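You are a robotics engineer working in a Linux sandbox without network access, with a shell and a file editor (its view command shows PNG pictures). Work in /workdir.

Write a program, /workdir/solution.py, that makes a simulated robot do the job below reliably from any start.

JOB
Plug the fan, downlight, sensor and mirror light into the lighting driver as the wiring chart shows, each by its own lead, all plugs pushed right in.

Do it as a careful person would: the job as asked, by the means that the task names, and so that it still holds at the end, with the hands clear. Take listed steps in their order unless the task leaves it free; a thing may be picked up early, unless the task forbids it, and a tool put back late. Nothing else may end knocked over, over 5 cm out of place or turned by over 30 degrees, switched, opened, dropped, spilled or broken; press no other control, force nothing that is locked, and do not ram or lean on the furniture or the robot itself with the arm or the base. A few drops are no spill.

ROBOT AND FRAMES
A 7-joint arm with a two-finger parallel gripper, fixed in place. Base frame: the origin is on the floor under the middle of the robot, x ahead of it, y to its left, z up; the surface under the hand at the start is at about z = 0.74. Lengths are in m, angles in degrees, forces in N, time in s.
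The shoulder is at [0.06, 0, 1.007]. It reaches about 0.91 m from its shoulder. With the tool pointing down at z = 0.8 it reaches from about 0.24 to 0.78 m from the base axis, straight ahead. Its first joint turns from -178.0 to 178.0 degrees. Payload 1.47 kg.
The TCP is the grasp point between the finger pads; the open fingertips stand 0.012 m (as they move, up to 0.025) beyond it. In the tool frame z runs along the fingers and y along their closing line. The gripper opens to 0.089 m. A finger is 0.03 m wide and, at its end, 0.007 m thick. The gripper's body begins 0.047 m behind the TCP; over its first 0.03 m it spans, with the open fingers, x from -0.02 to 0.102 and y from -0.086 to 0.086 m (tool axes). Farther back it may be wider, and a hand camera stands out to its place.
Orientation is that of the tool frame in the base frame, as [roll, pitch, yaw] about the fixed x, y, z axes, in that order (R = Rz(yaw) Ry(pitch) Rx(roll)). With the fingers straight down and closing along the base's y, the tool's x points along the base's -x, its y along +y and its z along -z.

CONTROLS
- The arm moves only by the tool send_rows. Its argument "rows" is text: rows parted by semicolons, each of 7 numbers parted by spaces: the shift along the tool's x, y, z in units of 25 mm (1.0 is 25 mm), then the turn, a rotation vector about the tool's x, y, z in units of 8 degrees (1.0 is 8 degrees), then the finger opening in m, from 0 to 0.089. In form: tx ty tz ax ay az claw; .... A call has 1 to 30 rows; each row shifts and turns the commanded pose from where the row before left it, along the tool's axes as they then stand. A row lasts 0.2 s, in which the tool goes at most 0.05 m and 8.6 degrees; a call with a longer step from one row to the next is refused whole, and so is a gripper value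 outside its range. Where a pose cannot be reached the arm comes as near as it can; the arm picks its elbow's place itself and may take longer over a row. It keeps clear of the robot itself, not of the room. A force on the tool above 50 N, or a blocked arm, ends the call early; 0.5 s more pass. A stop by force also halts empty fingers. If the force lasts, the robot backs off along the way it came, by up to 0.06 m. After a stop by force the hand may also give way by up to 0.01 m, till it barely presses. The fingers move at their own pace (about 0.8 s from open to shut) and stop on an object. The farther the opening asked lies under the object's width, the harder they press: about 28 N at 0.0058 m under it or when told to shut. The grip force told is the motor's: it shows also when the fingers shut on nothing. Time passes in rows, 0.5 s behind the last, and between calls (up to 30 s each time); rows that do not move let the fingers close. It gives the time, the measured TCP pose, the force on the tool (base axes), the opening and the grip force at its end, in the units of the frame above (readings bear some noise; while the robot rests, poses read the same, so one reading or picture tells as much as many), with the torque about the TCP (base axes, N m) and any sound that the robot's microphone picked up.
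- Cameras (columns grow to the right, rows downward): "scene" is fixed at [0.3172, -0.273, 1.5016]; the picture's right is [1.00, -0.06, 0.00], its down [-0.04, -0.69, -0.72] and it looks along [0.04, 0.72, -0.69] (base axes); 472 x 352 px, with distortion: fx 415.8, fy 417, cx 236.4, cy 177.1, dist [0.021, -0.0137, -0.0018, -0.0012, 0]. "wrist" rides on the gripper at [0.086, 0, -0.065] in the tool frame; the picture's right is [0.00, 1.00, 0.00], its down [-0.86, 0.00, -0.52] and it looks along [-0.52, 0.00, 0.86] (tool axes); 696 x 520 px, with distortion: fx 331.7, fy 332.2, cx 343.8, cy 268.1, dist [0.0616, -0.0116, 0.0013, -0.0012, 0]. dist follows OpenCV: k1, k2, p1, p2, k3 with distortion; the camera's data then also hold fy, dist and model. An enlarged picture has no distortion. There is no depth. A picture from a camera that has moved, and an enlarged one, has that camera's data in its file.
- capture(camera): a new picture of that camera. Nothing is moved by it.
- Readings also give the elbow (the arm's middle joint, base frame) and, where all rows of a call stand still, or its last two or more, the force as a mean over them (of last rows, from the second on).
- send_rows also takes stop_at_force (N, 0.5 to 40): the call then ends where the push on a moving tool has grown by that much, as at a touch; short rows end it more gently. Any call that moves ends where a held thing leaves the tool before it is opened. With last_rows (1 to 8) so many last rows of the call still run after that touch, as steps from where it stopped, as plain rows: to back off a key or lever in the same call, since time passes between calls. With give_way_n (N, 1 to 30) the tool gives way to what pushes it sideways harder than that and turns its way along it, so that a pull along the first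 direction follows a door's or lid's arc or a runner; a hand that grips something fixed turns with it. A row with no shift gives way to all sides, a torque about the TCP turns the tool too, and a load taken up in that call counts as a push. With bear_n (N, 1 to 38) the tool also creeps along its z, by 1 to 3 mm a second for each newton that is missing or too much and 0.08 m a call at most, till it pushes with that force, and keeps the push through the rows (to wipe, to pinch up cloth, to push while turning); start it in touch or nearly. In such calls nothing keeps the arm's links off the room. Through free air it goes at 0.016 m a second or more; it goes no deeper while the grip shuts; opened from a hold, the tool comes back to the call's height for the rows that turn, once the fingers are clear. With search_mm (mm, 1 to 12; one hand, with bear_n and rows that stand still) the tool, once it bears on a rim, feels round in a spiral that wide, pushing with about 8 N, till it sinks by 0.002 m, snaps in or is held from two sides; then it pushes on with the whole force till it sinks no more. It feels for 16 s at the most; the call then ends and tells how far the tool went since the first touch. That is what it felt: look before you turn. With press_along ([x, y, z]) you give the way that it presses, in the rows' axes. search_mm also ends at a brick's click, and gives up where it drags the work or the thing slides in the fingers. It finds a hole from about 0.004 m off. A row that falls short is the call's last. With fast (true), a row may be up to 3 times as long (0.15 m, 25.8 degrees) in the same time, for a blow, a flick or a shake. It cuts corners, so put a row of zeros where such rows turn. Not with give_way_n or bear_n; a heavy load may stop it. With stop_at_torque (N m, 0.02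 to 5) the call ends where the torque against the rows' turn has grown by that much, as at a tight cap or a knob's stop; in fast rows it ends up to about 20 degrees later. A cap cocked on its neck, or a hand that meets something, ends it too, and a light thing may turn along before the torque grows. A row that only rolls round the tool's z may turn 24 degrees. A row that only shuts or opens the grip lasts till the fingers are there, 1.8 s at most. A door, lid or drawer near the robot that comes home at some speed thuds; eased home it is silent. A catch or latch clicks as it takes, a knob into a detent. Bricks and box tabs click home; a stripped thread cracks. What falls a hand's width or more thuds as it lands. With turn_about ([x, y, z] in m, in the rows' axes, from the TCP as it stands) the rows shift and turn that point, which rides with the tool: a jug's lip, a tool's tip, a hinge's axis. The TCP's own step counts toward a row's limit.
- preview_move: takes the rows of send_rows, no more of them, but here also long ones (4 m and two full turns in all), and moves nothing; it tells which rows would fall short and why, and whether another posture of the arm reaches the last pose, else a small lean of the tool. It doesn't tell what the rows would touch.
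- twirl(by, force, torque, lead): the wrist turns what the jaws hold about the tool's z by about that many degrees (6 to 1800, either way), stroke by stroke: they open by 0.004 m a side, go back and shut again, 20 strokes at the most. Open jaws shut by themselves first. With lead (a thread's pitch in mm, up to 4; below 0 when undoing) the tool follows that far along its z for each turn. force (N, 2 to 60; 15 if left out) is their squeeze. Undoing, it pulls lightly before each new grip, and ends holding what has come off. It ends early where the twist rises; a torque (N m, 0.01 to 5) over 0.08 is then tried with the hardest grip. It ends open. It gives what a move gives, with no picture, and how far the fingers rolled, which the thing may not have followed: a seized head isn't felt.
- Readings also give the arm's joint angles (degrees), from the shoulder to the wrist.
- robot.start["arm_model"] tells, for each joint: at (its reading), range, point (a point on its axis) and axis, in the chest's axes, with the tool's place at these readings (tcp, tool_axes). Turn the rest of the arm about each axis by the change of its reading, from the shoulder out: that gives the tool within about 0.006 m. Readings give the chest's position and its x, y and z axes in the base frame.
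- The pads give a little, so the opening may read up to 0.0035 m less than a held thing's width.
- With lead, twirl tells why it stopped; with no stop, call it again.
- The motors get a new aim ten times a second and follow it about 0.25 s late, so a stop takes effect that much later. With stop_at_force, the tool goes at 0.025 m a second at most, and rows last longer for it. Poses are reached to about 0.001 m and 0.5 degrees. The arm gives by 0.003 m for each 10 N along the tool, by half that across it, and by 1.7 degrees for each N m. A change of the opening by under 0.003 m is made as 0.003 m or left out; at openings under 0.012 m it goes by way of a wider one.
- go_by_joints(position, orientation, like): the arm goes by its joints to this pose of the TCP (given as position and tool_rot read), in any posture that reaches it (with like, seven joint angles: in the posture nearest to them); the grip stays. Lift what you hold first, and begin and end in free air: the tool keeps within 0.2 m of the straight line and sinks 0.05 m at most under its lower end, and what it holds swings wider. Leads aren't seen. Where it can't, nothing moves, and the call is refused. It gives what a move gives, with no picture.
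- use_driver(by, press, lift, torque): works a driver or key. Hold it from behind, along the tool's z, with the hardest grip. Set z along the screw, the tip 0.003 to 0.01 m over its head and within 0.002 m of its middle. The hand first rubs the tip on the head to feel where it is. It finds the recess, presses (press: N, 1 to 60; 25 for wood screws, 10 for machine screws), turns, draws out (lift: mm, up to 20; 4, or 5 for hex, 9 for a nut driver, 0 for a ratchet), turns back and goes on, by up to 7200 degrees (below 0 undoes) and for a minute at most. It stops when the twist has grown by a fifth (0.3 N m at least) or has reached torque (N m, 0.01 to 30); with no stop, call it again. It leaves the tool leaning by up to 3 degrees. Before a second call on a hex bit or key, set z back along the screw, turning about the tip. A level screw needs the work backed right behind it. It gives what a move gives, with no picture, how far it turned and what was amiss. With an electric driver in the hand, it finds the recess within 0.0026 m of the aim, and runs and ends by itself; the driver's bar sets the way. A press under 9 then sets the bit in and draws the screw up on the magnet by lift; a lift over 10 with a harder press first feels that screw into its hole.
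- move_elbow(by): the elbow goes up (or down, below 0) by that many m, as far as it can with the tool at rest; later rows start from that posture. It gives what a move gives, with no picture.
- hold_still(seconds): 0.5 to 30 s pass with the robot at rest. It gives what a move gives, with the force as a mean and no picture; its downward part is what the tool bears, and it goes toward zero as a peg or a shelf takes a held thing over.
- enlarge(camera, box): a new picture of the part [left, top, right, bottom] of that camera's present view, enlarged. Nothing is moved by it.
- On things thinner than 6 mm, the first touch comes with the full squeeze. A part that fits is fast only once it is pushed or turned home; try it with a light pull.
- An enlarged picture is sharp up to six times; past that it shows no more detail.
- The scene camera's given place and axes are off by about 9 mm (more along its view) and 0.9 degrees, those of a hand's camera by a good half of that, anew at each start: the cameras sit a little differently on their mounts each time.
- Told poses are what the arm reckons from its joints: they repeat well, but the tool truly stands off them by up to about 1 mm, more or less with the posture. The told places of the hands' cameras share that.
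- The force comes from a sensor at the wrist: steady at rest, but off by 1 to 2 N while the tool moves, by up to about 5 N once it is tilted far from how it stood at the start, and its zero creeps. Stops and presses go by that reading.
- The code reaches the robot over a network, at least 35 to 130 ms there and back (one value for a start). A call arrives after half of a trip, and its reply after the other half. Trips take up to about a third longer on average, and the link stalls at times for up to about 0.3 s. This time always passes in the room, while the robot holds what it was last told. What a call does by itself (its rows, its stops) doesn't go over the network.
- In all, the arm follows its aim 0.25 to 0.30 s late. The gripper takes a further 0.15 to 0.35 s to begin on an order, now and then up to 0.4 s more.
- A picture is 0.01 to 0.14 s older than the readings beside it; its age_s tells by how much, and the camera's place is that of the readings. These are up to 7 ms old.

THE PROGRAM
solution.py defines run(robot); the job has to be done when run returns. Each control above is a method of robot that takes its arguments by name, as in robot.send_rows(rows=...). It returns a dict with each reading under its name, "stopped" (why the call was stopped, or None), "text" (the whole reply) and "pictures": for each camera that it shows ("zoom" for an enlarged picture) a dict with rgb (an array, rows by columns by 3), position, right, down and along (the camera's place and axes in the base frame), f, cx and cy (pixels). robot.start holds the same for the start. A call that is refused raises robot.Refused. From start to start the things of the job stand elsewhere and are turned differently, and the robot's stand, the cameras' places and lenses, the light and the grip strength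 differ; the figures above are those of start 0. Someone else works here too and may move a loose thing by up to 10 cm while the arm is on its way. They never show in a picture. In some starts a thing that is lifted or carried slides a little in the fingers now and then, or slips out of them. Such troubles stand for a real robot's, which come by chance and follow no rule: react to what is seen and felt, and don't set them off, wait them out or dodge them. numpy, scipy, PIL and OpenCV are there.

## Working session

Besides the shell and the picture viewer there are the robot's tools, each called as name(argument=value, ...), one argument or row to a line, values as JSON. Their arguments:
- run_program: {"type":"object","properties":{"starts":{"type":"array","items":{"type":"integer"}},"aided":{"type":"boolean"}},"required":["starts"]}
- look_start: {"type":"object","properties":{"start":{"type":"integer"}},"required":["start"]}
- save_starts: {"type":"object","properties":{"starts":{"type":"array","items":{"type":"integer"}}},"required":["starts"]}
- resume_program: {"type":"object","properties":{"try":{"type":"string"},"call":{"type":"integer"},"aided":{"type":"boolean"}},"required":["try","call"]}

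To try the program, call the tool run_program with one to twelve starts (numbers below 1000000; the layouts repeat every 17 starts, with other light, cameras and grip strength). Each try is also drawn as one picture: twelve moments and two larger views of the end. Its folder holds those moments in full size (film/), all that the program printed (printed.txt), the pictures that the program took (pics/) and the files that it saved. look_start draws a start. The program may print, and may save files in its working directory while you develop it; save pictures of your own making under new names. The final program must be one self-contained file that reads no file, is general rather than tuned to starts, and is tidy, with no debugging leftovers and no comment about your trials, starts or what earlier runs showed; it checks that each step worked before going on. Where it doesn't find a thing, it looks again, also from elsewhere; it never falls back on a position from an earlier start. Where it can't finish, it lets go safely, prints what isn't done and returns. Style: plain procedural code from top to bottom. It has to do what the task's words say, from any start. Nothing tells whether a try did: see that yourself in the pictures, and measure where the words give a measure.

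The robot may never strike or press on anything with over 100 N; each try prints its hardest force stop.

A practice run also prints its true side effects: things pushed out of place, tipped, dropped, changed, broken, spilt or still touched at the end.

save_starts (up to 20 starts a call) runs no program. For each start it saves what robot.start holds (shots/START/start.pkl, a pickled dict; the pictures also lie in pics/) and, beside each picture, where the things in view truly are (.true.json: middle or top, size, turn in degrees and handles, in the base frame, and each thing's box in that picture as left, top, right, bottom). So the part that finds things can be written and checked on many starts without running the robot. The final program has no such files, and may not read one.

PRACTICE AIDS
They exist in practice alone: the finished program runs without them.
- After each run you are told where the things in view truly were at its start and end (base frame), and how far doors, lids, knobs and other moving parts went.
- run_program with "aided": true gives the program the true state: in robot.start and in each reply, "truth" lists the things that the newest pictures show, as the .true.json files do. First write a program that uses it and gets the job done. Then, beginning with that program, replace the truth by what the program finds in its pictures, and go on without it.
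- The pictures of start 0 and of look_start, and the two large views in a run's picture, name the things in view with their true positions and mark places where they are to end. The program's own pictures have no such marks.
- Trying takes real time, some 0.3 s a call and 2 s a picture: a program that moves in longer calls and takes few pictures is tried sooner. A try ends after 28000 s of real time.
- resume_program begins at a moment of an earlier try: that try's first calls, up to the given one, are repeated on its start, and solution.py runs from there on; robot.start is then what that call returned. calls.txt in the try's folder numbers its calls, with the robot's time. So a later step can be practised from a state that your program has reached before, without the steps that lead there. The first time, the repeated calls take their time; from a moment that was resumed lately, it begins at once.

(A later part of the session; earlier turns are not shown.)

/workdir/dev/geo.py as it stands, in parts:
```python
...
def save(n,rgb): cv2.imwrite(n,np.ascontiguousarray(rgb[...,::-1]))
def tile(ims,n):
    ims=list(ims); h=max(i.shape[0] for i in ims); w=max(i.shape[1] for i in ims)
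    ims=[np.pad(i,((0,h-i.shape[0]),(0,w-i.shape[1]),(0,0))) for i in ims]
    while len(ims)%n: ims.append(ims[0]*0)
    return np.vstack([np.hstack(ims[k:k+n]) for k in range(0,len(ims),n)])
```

View /workdir/view/top.png

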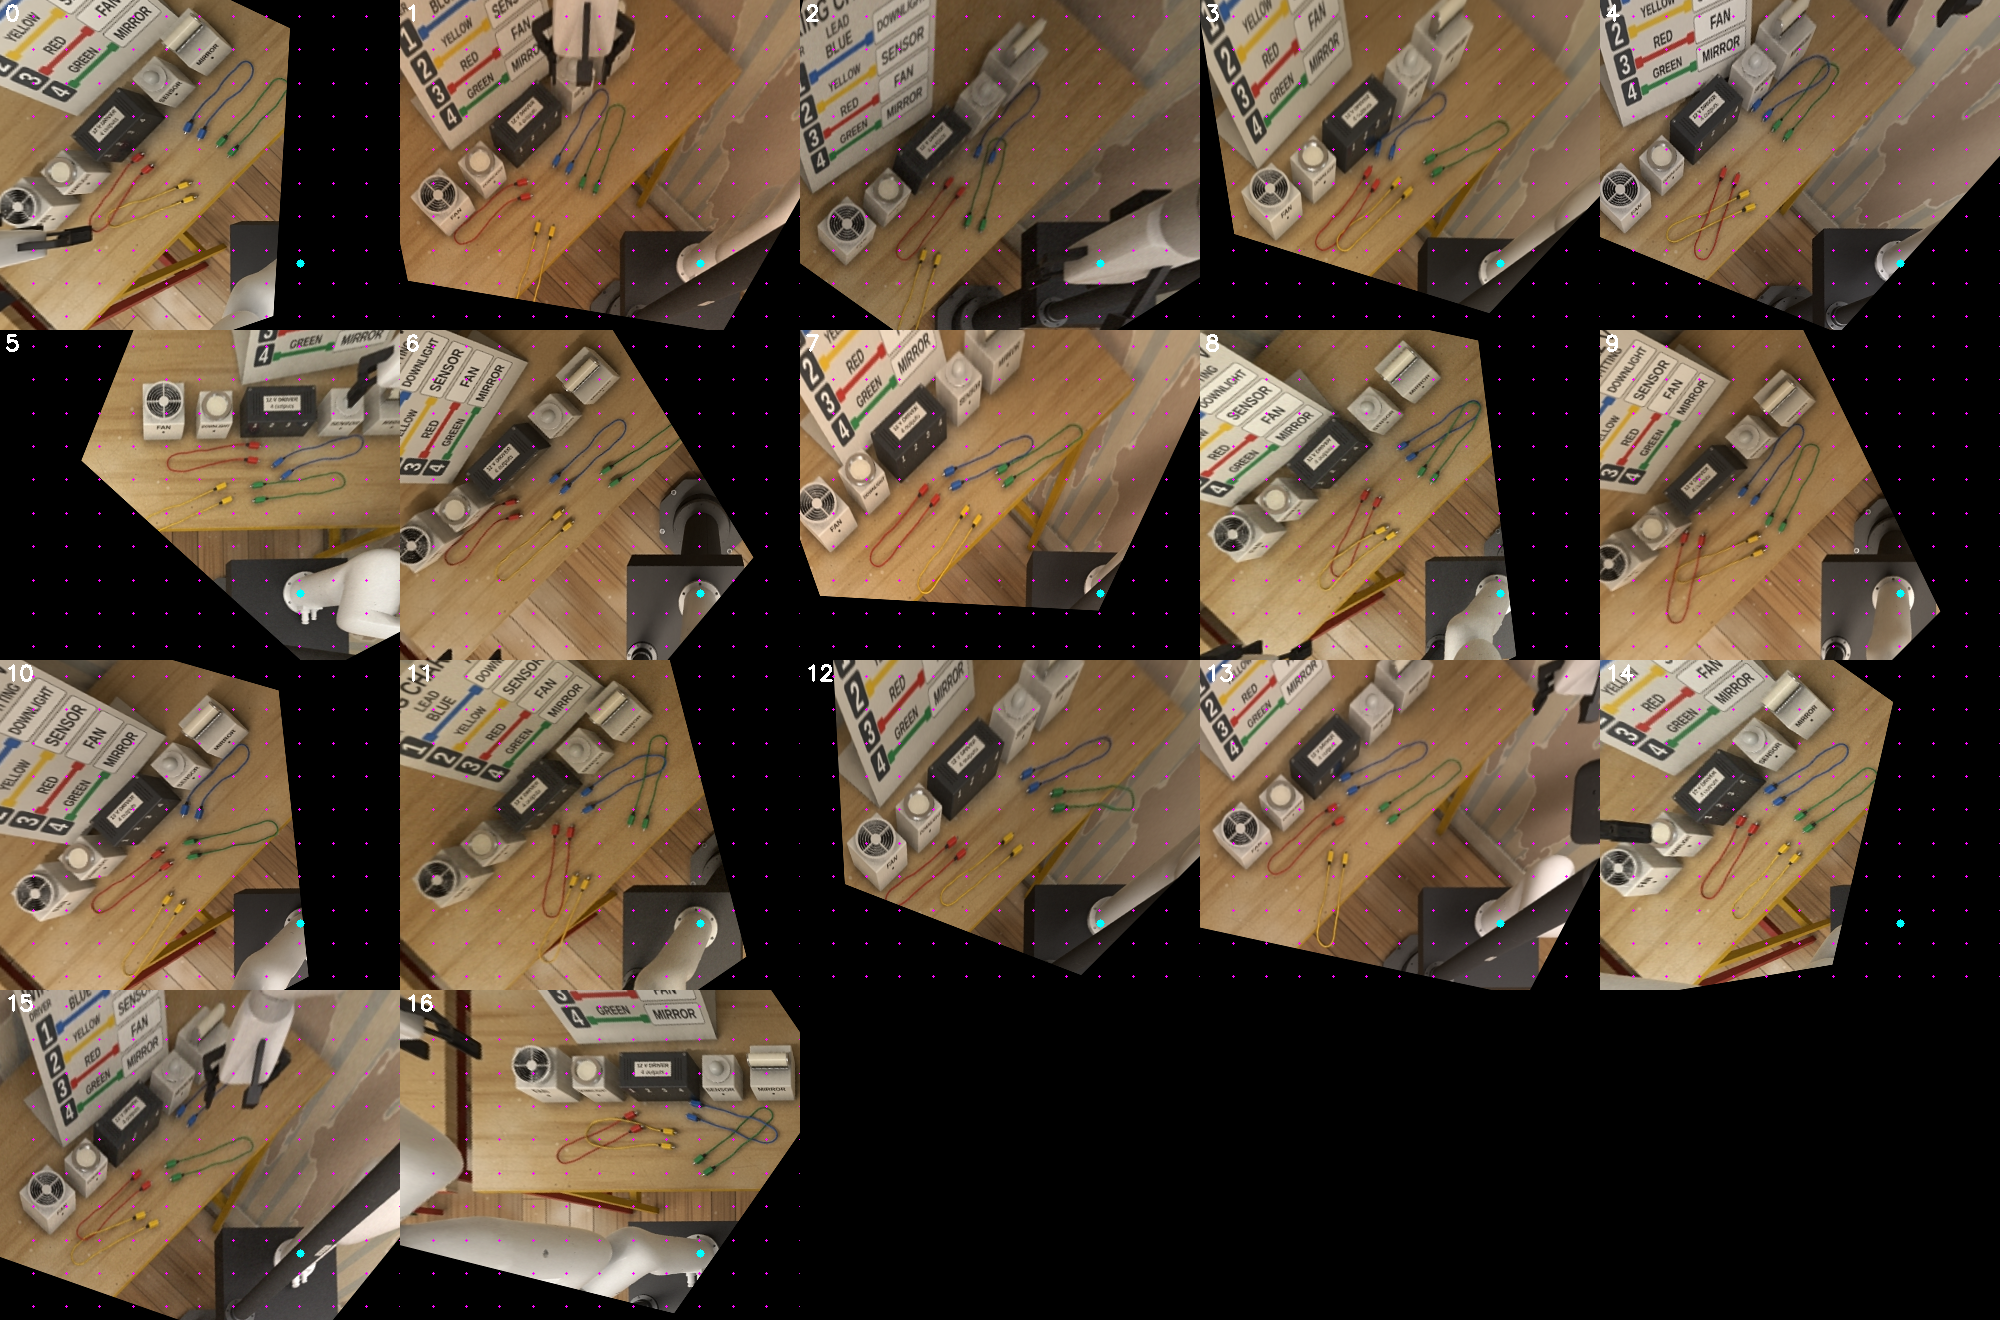

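```bash
cd /workdir; cat > solution.py <<'EOF'
import numpy as np, pickle, time, os
from scipy.spatial.transform import Rotation as Rot
LOG=[]
def pose(r): return np.array(r['position'],float), Rot.from_euler('xyz',r['tool_rot'],degrees=True).as_matrix()
def down(h,tilt=0):
    h=np.radians(h); x=-np.array([np.cos(h),np.sin(h),0]); z=np.array([0,0,-1.]); 
    return np.array([x,np.cross(z,x),z]).T@Rot.from_euler('y',tilt,degrees=True).as_matrix()
def move(robot,r,p1,R1,claw,step=0.03,**kw):
    p0,R0=pose(r); p1=np.array(p1,float)
    rv=Rot.from_matrix(R0.T@R1).as_rotvec()
    n=int(max(1,np.ceil(np.linalg.norm(p1-p0)/step),np.ceil(np.degrees(np.linalg.norm(rv))/8)))
    rows=[];R=R0
    for k in range(n):
        d=R.T@(p1-p0)/n/0.025; a=np.degrees(rv)/n/8
        rows.append(' '.join(f'{v:.5f}' for v in [*d,*a,claw])); R=R@Rot.from_rotvec(rv/n).as_matrix()
    t=time.time()
    r=robot.send_rows(rows='; '.join(rows),**kw)
    print('move',p1,'->',r['position'],r['tool_rot'],r['stopped'],list(r['pictures']),round(time.time()-t,1))
    return r
def keep(name,r): LOG.append((name,r))
def run(robot):
    print(os.getcwd(), os.listdir('.'))
    r=robot.start
    r=move(robot,r,[0.45,0.07,1.05],down(0),0.089); keep('survey',r); print(r['text'])
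    t=time.time(); c=robot.capture(camera='wrist'); keep('cap',c); print(c['text'],list(c),time.time()-t)
    r=move(robot,r,[0.46,0.07,0.86],down(0),0.089); keep('low',r)
    t=time.time(); c=robot.enlarge(camera='wrist',box=[200,240,490,460]); keep('z1',c); print(c['text'],{k:(v if k!='rgb' else v.shape) for k,v in c['pictures']['zoom'].items()},time.time()-t)
    r=move(robot,r,[0.46,0.07,0.81],down(0,-20),0.089); keep('tilt',r)
    r=move(robot,r,[0.46,0.25,0.81],down(0,-20),0.089); keep('tilt2',r)
    r=move(robot,r,[0.46,0.40,0.81],down(0,-20),0.089); keep('tilt3',r)
    r=move(robot,r,[0.46,-0.1,0.81],down(0,-20),0.089); keep('tilt4',r)
    r=move(robot,r,[0.46,-0.26,0.81],down(0,-20),0.089); keep('tilt5',r)
    r=move(robot,r,[0.382,0.136,0.81],down(0,0),0.089); keep('plug',r)
    r=move(robot,r,[0.382,0.136,0.81],down(90,0),0.04); keep('plug2',r)
    r=move(robot,r,[0.382,0.136,0.81],down(90,0),0.012); keep('plug3',r)
    pickle.dump(LOG,open('log.pkl','wb'))
EOF
```

```text
(no output)
```

run_program(
  starts=[5],
  aided=true,
)

```text
start 5: the program ran to its end; ended at 23 s after 12 calls; force stops 0; side effects: none; picture: runs/003_start5/film.png
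truly, at the start (base frame, m): blue lead middle [0.48, -0.071, 0.743]; blue plug middle [0.411, 0.051, 0.747], turned 166.0 degrees; blue plug middle [0.447, 0.075, 0.747], turned 108.0 degrees; yellow lead middle [0.304, 0.372, 0.743]; yellow plug middle [0.338, 0.229, 0.747], turned -158.0 degrees; yellow plug middle [0.379, 0.245, 0.747], turned 68.0 degrees; red lead middle [0.468, 0.292, 0.743]; red plug middle [0.456, 0.151, 0.747], turned 60.0 degrees; red plug middle [0.499, 0.146, 0.747], turned 90.0 degrees; green lead middle [0.378, -0.012, 0.743]; green plug middle [0.338, 0.13, 0.747], turned -113.0 degrees; green plug middle [0.382, 0.136, 0.747], turned -164.0 degrees
truly, at the end (base frame, m): blue lead middle [0.48, -0.071, 0.743]; blue plug middle [0.411, 0.051, 0.747], turned 166.0 degrees; blue plug middle [0.447, 0.075, 0.747], turned 108.0 degrees; yellow lead middle [0.304, 0.372, 0.743]; yellow plug middle [0.338, 0.229, 0.747], turned -158.0 degrees; yellow plug middle [0.379, 0.245, 0.747], turned 68.0 degrees; red lead middle [0.468, 0.292, 0.743]; red plug middle [0.456, 0.151, 0.747], turned 60.0 degrees; red plug middle [0.499, 0.146, 0.747], turned 90.0 degrees; green lead middle [0.378, -0.012, 0.743]; green plug middle [0.338, 0.13, 0.747], turned -113.0 degrees; green plug middle [0.382, 0.136, 0.747], turned -164.0 degrees; wiring chart middle [0.811, -0.014, 0.873], turned -81.0 degrees
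/workdir/runs/003_start5 ['.link', 'solution.py', 'printed.txt', 'pics']
move [0.45 0.07 1.05] -> [0.45, 0.0695, 1.0506] [-179.9, -0.1, 179.9] None [] 0.6
time_s: 1.2
position: [0.45, 0.0695, 1.0506]
tool_rot: [-179.9, -0.1, 179.9]
contact_force: [-0.3, -0.1, 0.4]
wrist_torque: [0.01, -0.04, 0.0]
grip_width: 0.0888
grasp_force: 0.0
joint angles: [84.7, -36.4, -56.4, 117.9, -29.7, 85.2, -142.9]
elbow: [0.09, -0.1541, 1.2601]
joints allow a turn about the tool's z of: [340.0, -60.0]
chest position: [-0.0002, 0.0002, 1.0069]
chest axes: [[1.0, 0.0, 0.0], [0.0, 1.0, 0.0], [0.0, 0.0, 1.0]]
taken ['stopped', 'text', 'taken', 'truth', 'pictures'] 1.001105546951294
move [0.46 0.07 0.86] -> [0.4604, 0.0706, 0.8603] [-179.9, -0.1, 179.9] None [] 0.9
2.40 times; it has an f, cx and cy of its own {'position': array([0.3741, 0.0709, 0.9249]), 'right': array([2.4e-03, 1.0e+00, 2.0e-04]), 'down': array([ 0.8554, -0.0021,  0.5179]), 'along': array([ 0.5179, -0.001 , -0.8554]), 'f': 795.1, 'cx': 344.6, 'cy': 67.1, 'age_s': 0.02, 'rgb': (517, 696, 3)} 0.9151947498321533
move [0.46 0.07 0.81] -> [0.4604, 0.07, 0.8098] [179.8, 19.9, -179.8] None [] 0.5
move [0.46 0.25 0.81] -> [0.4603, 0.2496, 0.8098] [-179.9, 20.2, 179.8] None [] 1.0
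move [0.46 0.4  0.81] -> [0.4593, 0.4002, 0.8099] [-179.8, 20.0, -179.8] None [] 1.2
move [ 0.46 -0.1   0.81] -> [0.4604, -0.0999, 0.8079] [-180.0, 20.1, -179.7] None [] 1.5
move [ 0.46 -0.26  0.81] -> [0.4591, -0.2594, 0.8094] [179.6, 20.1, 179.5] None [] 1.2
move [0.382 0.136 0.81 ] -> [0.3819, 0.1358, 0.8093] [-179.8, -0.2, 179.9] None [] 1.3
move [0.382 0.136 0.81 ] -> [0.3814, 0.1359, 0.8102] [179.9, 0.4, -106.6] None [] 1.6
move [0.382 0.136 0.81 ] -> [0.3811, 0.135, 0.8099] [180.0, 0.2, -106.5] None [] 0.5
```

```bash
cd /workdir; ls -la runs/003_start5 runs/003_start5/*/; cat runs/003_start5/calls.txt | cut -c1-200; python3 -c "
import pickle
L=pickle.load(open('runs/003_start5/log.pkl','rb'))
for n,r in L: print(n, r.get('joint angles'), r.get('elbow'), r.get('contact_force'), [v for k,v in r.items() if 'allow' in k])
print(L[-2][1]['text'])
print(L[-2][1].keys())
"
```

```text
runs/003_start5:
total 3336
drwxr-xr-x 4 agent agent    4096 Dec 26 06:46 .
drwxr-xr-x 4 agent agent    4096 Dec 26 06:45 ..
-rw-r--r-- 1 agent agent     220 Jan  1  1970 calls.txt
drwxr-xr-x 2 agent agent    4096 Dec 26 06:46 film
-rw-r--r-- 1 agent agent 1180019 Jan  1  1970 film.png
-rw-r--r-- 1 agent agent 2202892 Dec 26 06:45 log.pkl
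drwxr-xr-x 2 agent agent    4096 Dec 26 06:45 pics
-rw-r--r-- 1 agent agent    1754 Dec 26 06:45 printed.txt
-rw-r--r-- 1 agent agent    2198 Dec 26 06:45 solution.py

runs/003_start5/film/:
total 3052
drwxr-xr-x 2 agent agent   4096 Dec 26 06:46 .
drwxr-xr-x 4 agent agent   4096 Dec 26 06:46 ..
-rw-r--r-- 1 agent agent 273587 Jan  1  1970 00_0s.png
-rw-r--r-- 1 agent agent 273587 Jan  1  1970 01_0s.png
-rw-r--r-- 1 agent agent 249759 Jan  1  1970 02_7s.png
-rw-r--r-- 1 agent agent 249759 Jan  1  1970 03_7s.png
-rw-r--r-- 1 agent agent 249759 Jan  1  1970 04_7s.png
-rw-r--r-- 1 agent agent 257995 Jan  1  1970 05_13s.png
-rw-r--r-- 1 agent agent 257995 Jan  1  1970 06_13s.png
-rw-r--r-- 1 agent agent 253577 Jan  1  1970 07_19s.png
-rw-r--r-- 1 agent agent 253577 Jan  1  1970 08_19s.png
-rw-r--r-- 1 agent agent 253577 Jan  1  1970 09_19s.png
-rw-r--r-- 1 agent agent 267789 Jan  1  1970 10_23s.png
-rw-r--r-- 1 agent agent 267789 Jan  1  1970 11_23s.png

runs/003_start5/pics/:
total 1640
drwxr-xr-x 2 agent agent   4096 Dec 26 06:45 .
drwxr-xr-x 4 agent agent   4096 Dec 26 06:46 ..
-rw-r--r-- 1 agent agent    278 Jan  1  1970 000_scene.json
-rw-r--r-- 1 agent agent 280894 Jan  1  1970 000_scene.png
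-rw-r--r-- 1 agent agent    272 Jan  1  1970 000_wrist.json
-rw-r--r-- 1 agent agent 476143 Jan  1  1970 000_wrist.png
-rw-r--r-- 1 agent agent    275 Jan  1  1970 002_wrist.json
-rw-r--r-- 1 agent agent 473523 Jan  1  1970 002_wrist.png
-rw-r--r-- 1 agent agent    193 Jan  1  1970 004_zoom.json
-rw-r--r-- 1 agent agent 414153 Jan  1  1970 004_zoom.png
1 1.2 s send_rows
2 1.2 s capture
3 3.2 s send_rows
4 3.3 s enlarge
5 4.5 s send_rows
6 7.2 s send_rows
7 9.0 s send_rows
8 12.9 s send_rows
9 15.5 s send_rows
10 18.9 s send_rows
11 21.7 s send_rows
12 23.0 s send_rows
survey [84.7, -36.4, -56.4, 117.9, -29.7, 85.2, -142.9] [0.09, -0.1541, 1.2601] [-0.3, -0.1, 0.4] [[340.0, -60.0]]
cap None None None []
low [97.4, -31.0, -84.5, 136.7, -39.4, 54.0, -140.3] [0.1312, -0.1391, 1.2609] [0.2, -0.2, 0.3] [[340.0, -50.0]]
z1 None None None []
tilt [94.7, -14.3, -92.9, 152.2, -64.9, 15.1, -119.4] [0.118, -0.07, 1.2902] [0.2, -0.2, 0.5] [[320.0, -60.0]]
tilt2 [147.1, -24.0, -113.8, 136.3, -69.2, 33.7, -92.2] [0.203, -0.0349, 1.2661] [0.4, -0.3, 0.2] [[270.0, -80.0]]
tilt3 [173.5, -46.0, -115.3, 112.8, -75.3, 56.8, -83.0] [0.2899, 0.0219, 1.1941] [0.1, -0.2, 0.3] [[250.0, -90.0]]
tilt4 [69.6, -40.0, -95.6, 148.9, -78.7, 29.1, -142.3] [0.042, -0.1982, 1.2279] [0.3, -0.4, 0.3] [[360.0, -30.0]]
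tilt5 [62.6, -50.8, -102.4, 135.1, -69.7, 35.7, -171.3] [-0.0021, -0.2321, 1.1831] [0.4, 0.0, 0.4] [[360.0, 0.0]]
plug [101.5, -28.5, -82.4, 149.9, -43.5, 43.5, -125.0] [0.138, -0.1198, 1.2678] [0.1, 0.0, 0.2] [[330.0, -60.0]]
plug2 [114.1, -104.8, -77.8, 145.4, -88.5, 108.7, -175.3] [0.2242, -0.2401, 0.943] [-0.1, 0.0, 0.5] [[350.0, 0.0]]
plug3 [114.0, -104.7, -77.9, 145.5, -88.5, 108.7, -175.3] [0.2228, -0.2412, 0.9442] [0.0, -0.2, 0.5] [[350.0, 0.0]]
time_s: 21.7
position: [0.3814, 0.1359, 0.8102]
tool_rot: [179.9, 0.4, -106.6]
contact_force: [-0.1, 0.0, 0.5]
wrist_torque: [0.0, -0.02, 0.01]
grip_width: 0.0403
grasp_force: 0.1
joint angles: [114.1, -104.8, -77.8, 145.4, -88.5, 108.7, -175.3]
elbow: [0.2242, -0.2401, 0.943]
out of reach, approached as far as the arm can: row 11 (row 11: joint 7 at its end (1 is at the shoulder); short by 0.0 m and 7.0 degrees)
joints allow a turn about the tool's z of: [350.0, 0.0]
chest position: [-0.0002, 0.0002, 1.0069]
chest axes: [[1.0, 0.0001, 0.0], [-0.0001, 1.0, 0.0], [0.0, 0.0, 1.0]]
dict_keys(['stopped', 'text', 'time_s', 'position', 'tool_rot', 'contact_force', 'wrist_torque', 'grip_width', 'grasp_force', 'joint angles', 'elbow', 'out of reach, approached as far as the arm can', "joints allow a turn about the tool's z of", 'chest position', 'chest axes', 'truth', 'pictures'])
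```

View /workdir/runs/003_start5/film.png

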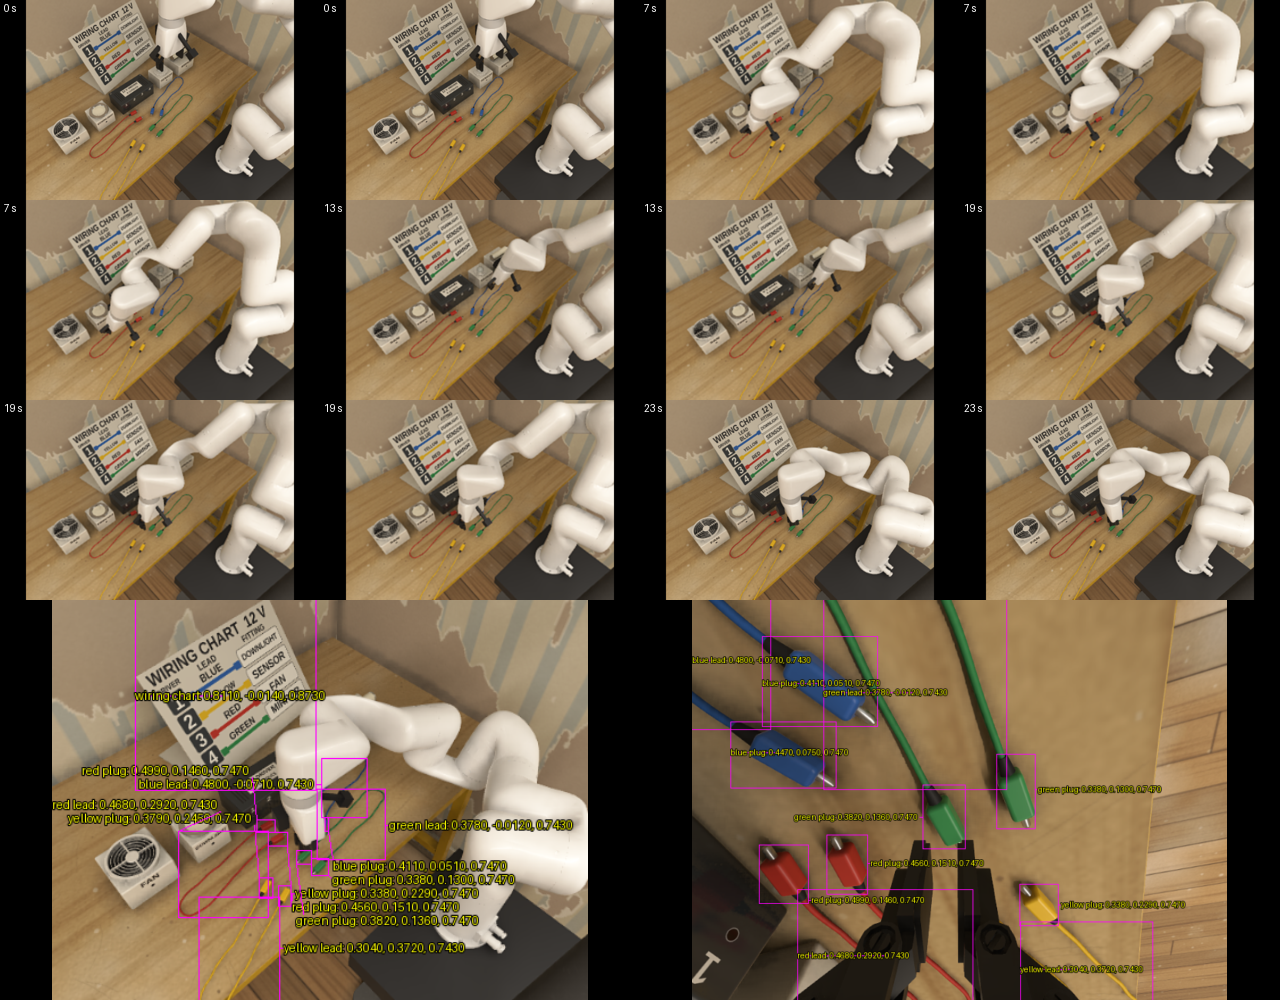

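View /workdir/runs/003_start5/pics/002_wrist.png

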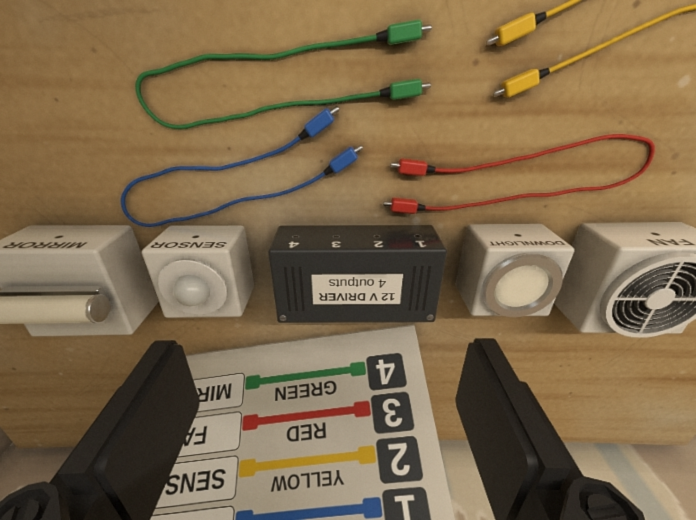

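View /workdir/runs/003_start5/pics/004_zoom.png

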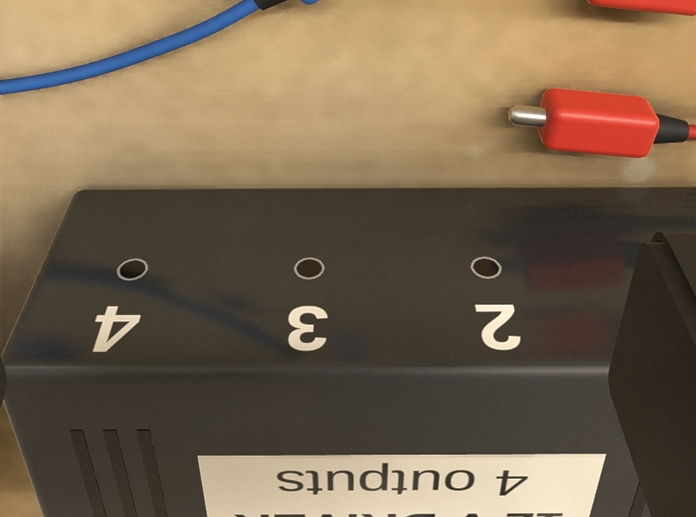

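```bash
cd /workdir; python3 - <<'EOF'
s=open('solution.py').read()
s=s[:s.index('def run(robot)')]
s=s.replace("    t=time.time()\n    r=robot.send_rows(rows='; '.join(rows),**kw)\n","    t=time.time()\n    for k in range(0,n,30): r=robot.send_rows(rows='; '.join(rows[k:k+30]),**kw)\n")
s=s.replace("r['stopped'],list(r['pictures'])","r['stopped'],r['joint angles']")
open('dev/head.py','w').write(s)
s+='''
def shot(robot,name,r,box=None):
    c=robot.capture(camera='wrist') if box is None else robot.enlarge(camera='wrist',box=box)
    p=list(c['pictures'].values())[0]
    keep(name,(r,p,c.get('truth')))
def run(robot):
    r=robot.start
    for k,(p,h,t) in enumerate([([0.46,0.07,0.86],0,0),([0.44,0.07,0.82],0,-20),([0.44,0.25,0.82],0,-20),([0.44,0.40,0.82],0,-20),([0.46,0.33,0.90],-30,0),([0.46,0.15,0.86],-45,0),([0.46,-0.1,0.88],-45,0),([0.44,-0.1,0.82],0,-20),([0.44,-0.23,0.82],-10,-20),([0.46,-0.15,0.90],0,0),([0.42,0.0,0.90],20,0)]):
        r=move(robot,r,p,down(h,t),0.089); shot(robot,f'v{k}',r)
    r=move(robot,r,[0.36,0.13,0.80],down(0),0.089); shot(robot,'p0',r); shot(robot,'p0z',r,[230,130,460,300])
    r=move(robot,r,[0.379,0.245,0.80],down(-110),0.089); shot(robot,'p1',r); shot(robot,'p1z',r,[230,220,460,390])
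    c=robot.enlarge(camera='scene',box=[160,60,400,240]); keep('s1',(r,c['pictures']['zoom'],None))
    r=move(robot,r,[0.379,0.245,0.80],down(-110),0.03); shot(robot,'p2',r)
    c=robot.enlarge(camera='scene',box=[160,60,400,240]); keep('s2',(r,c['pictures']['zoom'],None))
    r=move(robot,r,[0.379,0.245,0.80],down(-20),0.03); 
    c=robot.enlarge(camera='scene',box=[160,60,400,240]); keep('s3',(r,c['pictures']['zoom'],None))
    r=move(robot,r,[0.379,0.245,0.80],down(-20),0.0); shot(robot,'p3',r)
    pickle.dump(LOG,open('log.pkl','wb'))
'''
open('solution.py','w').write(s)
EOF
```

```text
(no output)
```

run_program(
  starts=[5],
  aided=true,
)

```text
start 5: the program ran to its end; ended at 31 s after 36 calls; force stops 0; side effects: none; picture: runs/004_start5/film.png
truly, at the start (base frame, m): blue lead middle [0.48, -0.071, 0.743]; blue plug middle [0.411, 0.051, 0.747], turned 166.0 degrees; blue plug middle [0.447, 0.075, 0.747], turned 108.0 degrees; yellow lead middle [0.304, 0.372, 0.743]; yellow plug middle [0.338, 0.229, 0.747], turned -158.0 degrees; yellow plug middle [0.379, 0.245, 0.747], turned 68.0 degrees; red lead middle [0.468, 0.292, 0.743]; red plug middle [0.456, 0.151, 0.747], turned 60.0 degrees; red plug middle [0.499, 0.146, 0.747], turned 90.0 degrees; green lead middle [0.378, -0.012, 0.743]; green plug middle [0.338, 0.13, 0.747], turned -113.0 degrees; green plug middle [0.382, 0.136, 0.747], turned -164.0 degrees
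truly, at the end (base frame, m): blue lead middle [0.48, -0.071, 0.743]; blue plug middle [0.411, 0.051, 0.747], turned 166.0 degrees; blue plug middle [0.447, 0.075, 0.747], turned 108.0 degrees; yellow lead middle [0.304, 0.372, 0.743]; yellow plug middle [0.338, 0.229, 0.747], turned -158.0 degrees; yellow plug middle [0.379, 0.245, 0.747], turned 68.0 degrees; red lead middle [0.468, 0.292, 0.743]; red plug middle [0.456, 0.151, 0.747], turned 60.0 degrees; green lead middle [0.378, -0.012, 0.743]; green plug middle [0.338, 0.13, 0.747], turned -113.0 degrees; green plug middle [0.382, 0.136, 0.747], turned -164.0 degrees
move [0.46 0.07 0.86] -> [0.4596, 0.0701, 0.86] [-179.9, -0.2, 179.9] None [97.9, -34.1, -84.5, 136.4, -42.3, 55.9, -138.2] 1.0
move [0.44 0.07 0.82] -> [0.4408, 0.0709, 0.8194] [179.8, 20.3, -179.8] None [81.6, -22.8, -79.4, 155.1, -72.0, 22.8, -114.9] 0.8
move [0.44 0.25 0.82] -> [0.4401, 0.2507, 0.8199] [-180.0, 19.9, 179.7] None [144.2, -17.1, -110.1, 140.1, -61.6, 30.1, -95.1] 0.9
move [0.44 0.4  0.82] -> [0.4399, 0.3991, 0.8201] [-179.9, 19.7, -179.9] None [172.8, -42.3, -114.2, 115.8, -72.3, 55.7, -82.2] 1.0
move [0.46 0.33 0.9 ] -> [0.4591, 0.33, 0.9003] [179.6, 0.3, 150.0] None [154.3, -40.4, -101.3, 109.7, -43.6, 67.6, -80.7] 1.2
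move [0.46 0.15 0.86] -> [0.4606, 0.1502, 0.8606] [-179.7, 0.1, 135.2] None [115.5, -36.5, -89.7, 131.5, -44.6, 58.3, -81.7] 1.0
move [ 0.46 -0.1   0.88] -> [0.46, -0.1002, 0.8789] [-180.0, 0.0, 135.2] None [76.4, -47.7, -81.3, 132.8, -52.1, 68.0, -110.3] 1.5
move [ 0.44 -0.1   0.82] -> [0.44, -0.0995, 0.82] [-179.9, 20.0, 179.7] None [61.8, -58.7, -87.3, 152.2, -85.8, 47.4, -141.3] 1.3
move [ 0.44 -0.23  0.82] -> [0.4403, -0.2304, 0.8193] [179.7, 19.9, 170.1] None [55.8, -60.9, -92.8, 141.6, -82.8, 47.8, -151.7] 0.8
move [ 0.46 -0.15  0.9 ] -> [0.4605, -0.1496, 0.9003] [-180.0, -0.1, 179.9] None [73.7, -52.7, -79.8, 127.6, -54.2, 75.1, -160.0] 0.7
move [0.42 0.   0.9 ] -> [0.419, 0.0004, 0.8996] [-179.7, 0.1, -160.0] None [78.7, -53.4, -68.8, 141.3, -51.7, 73.5, -158.6] 0.8
move [0.36 0.13 0.8 ] -> [0.3605, 0.1286, 0.8008] [-180.0, -0.2, -179.9] None [99.2, -37.2, -81.9, 153.4, -54.0, 47.7, -117.8] 0.9
move [0.379 0.245 0.8  ] -> [0.3793, 0.2453, 0.7996] [-179.9, -0.1, 69.6] None [148.3, -14.0, -112.5, 141.8, -22.9, 34.8, -15.3] 2.2
move [0.379 0.245 0.8  ] -> [0.3791, 0.2454, 0.7997] [-180.0, -0.1, 70.6] None [148.0, -14.1, -112.2, 141.9, -23.1, 34.8, -16.0] 0.7
move [0.379 0.245 0.8  ] -> [0.3785, 0.2456, 0.8001] [179.9, 0.1, 159.8] None [136.9, -29.7, -100.9, 139.8, -44.9, 43.6, -89.6] 1.4
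move [0.379 0.245 0.8  ] -> [0.3791, 0.245, 0.8] [179.9, 0.0, 159.8] None [136.8, -29.7, -100.9, 139.8, -44.9, 43.6, -89.7] 0.8
```

```bash
cd /workdir; python3 -c "
import sys; sys.path.insert(0,'dev')
from geo import *
L=pickle.load(open('runs/004_start5/log.pkl','rb'))
d=dict(L)
save('view/a.png',tile([d[f'v{k}'][1]['rgb'] for k in range(9)],3))
save('view/b.png',tile([d[k][1]['rgb'] for k in 'p0 p0z p1 p1z p2 p3 s1 s2 s3'.split()],3))
"
```

```text
(no output)
```

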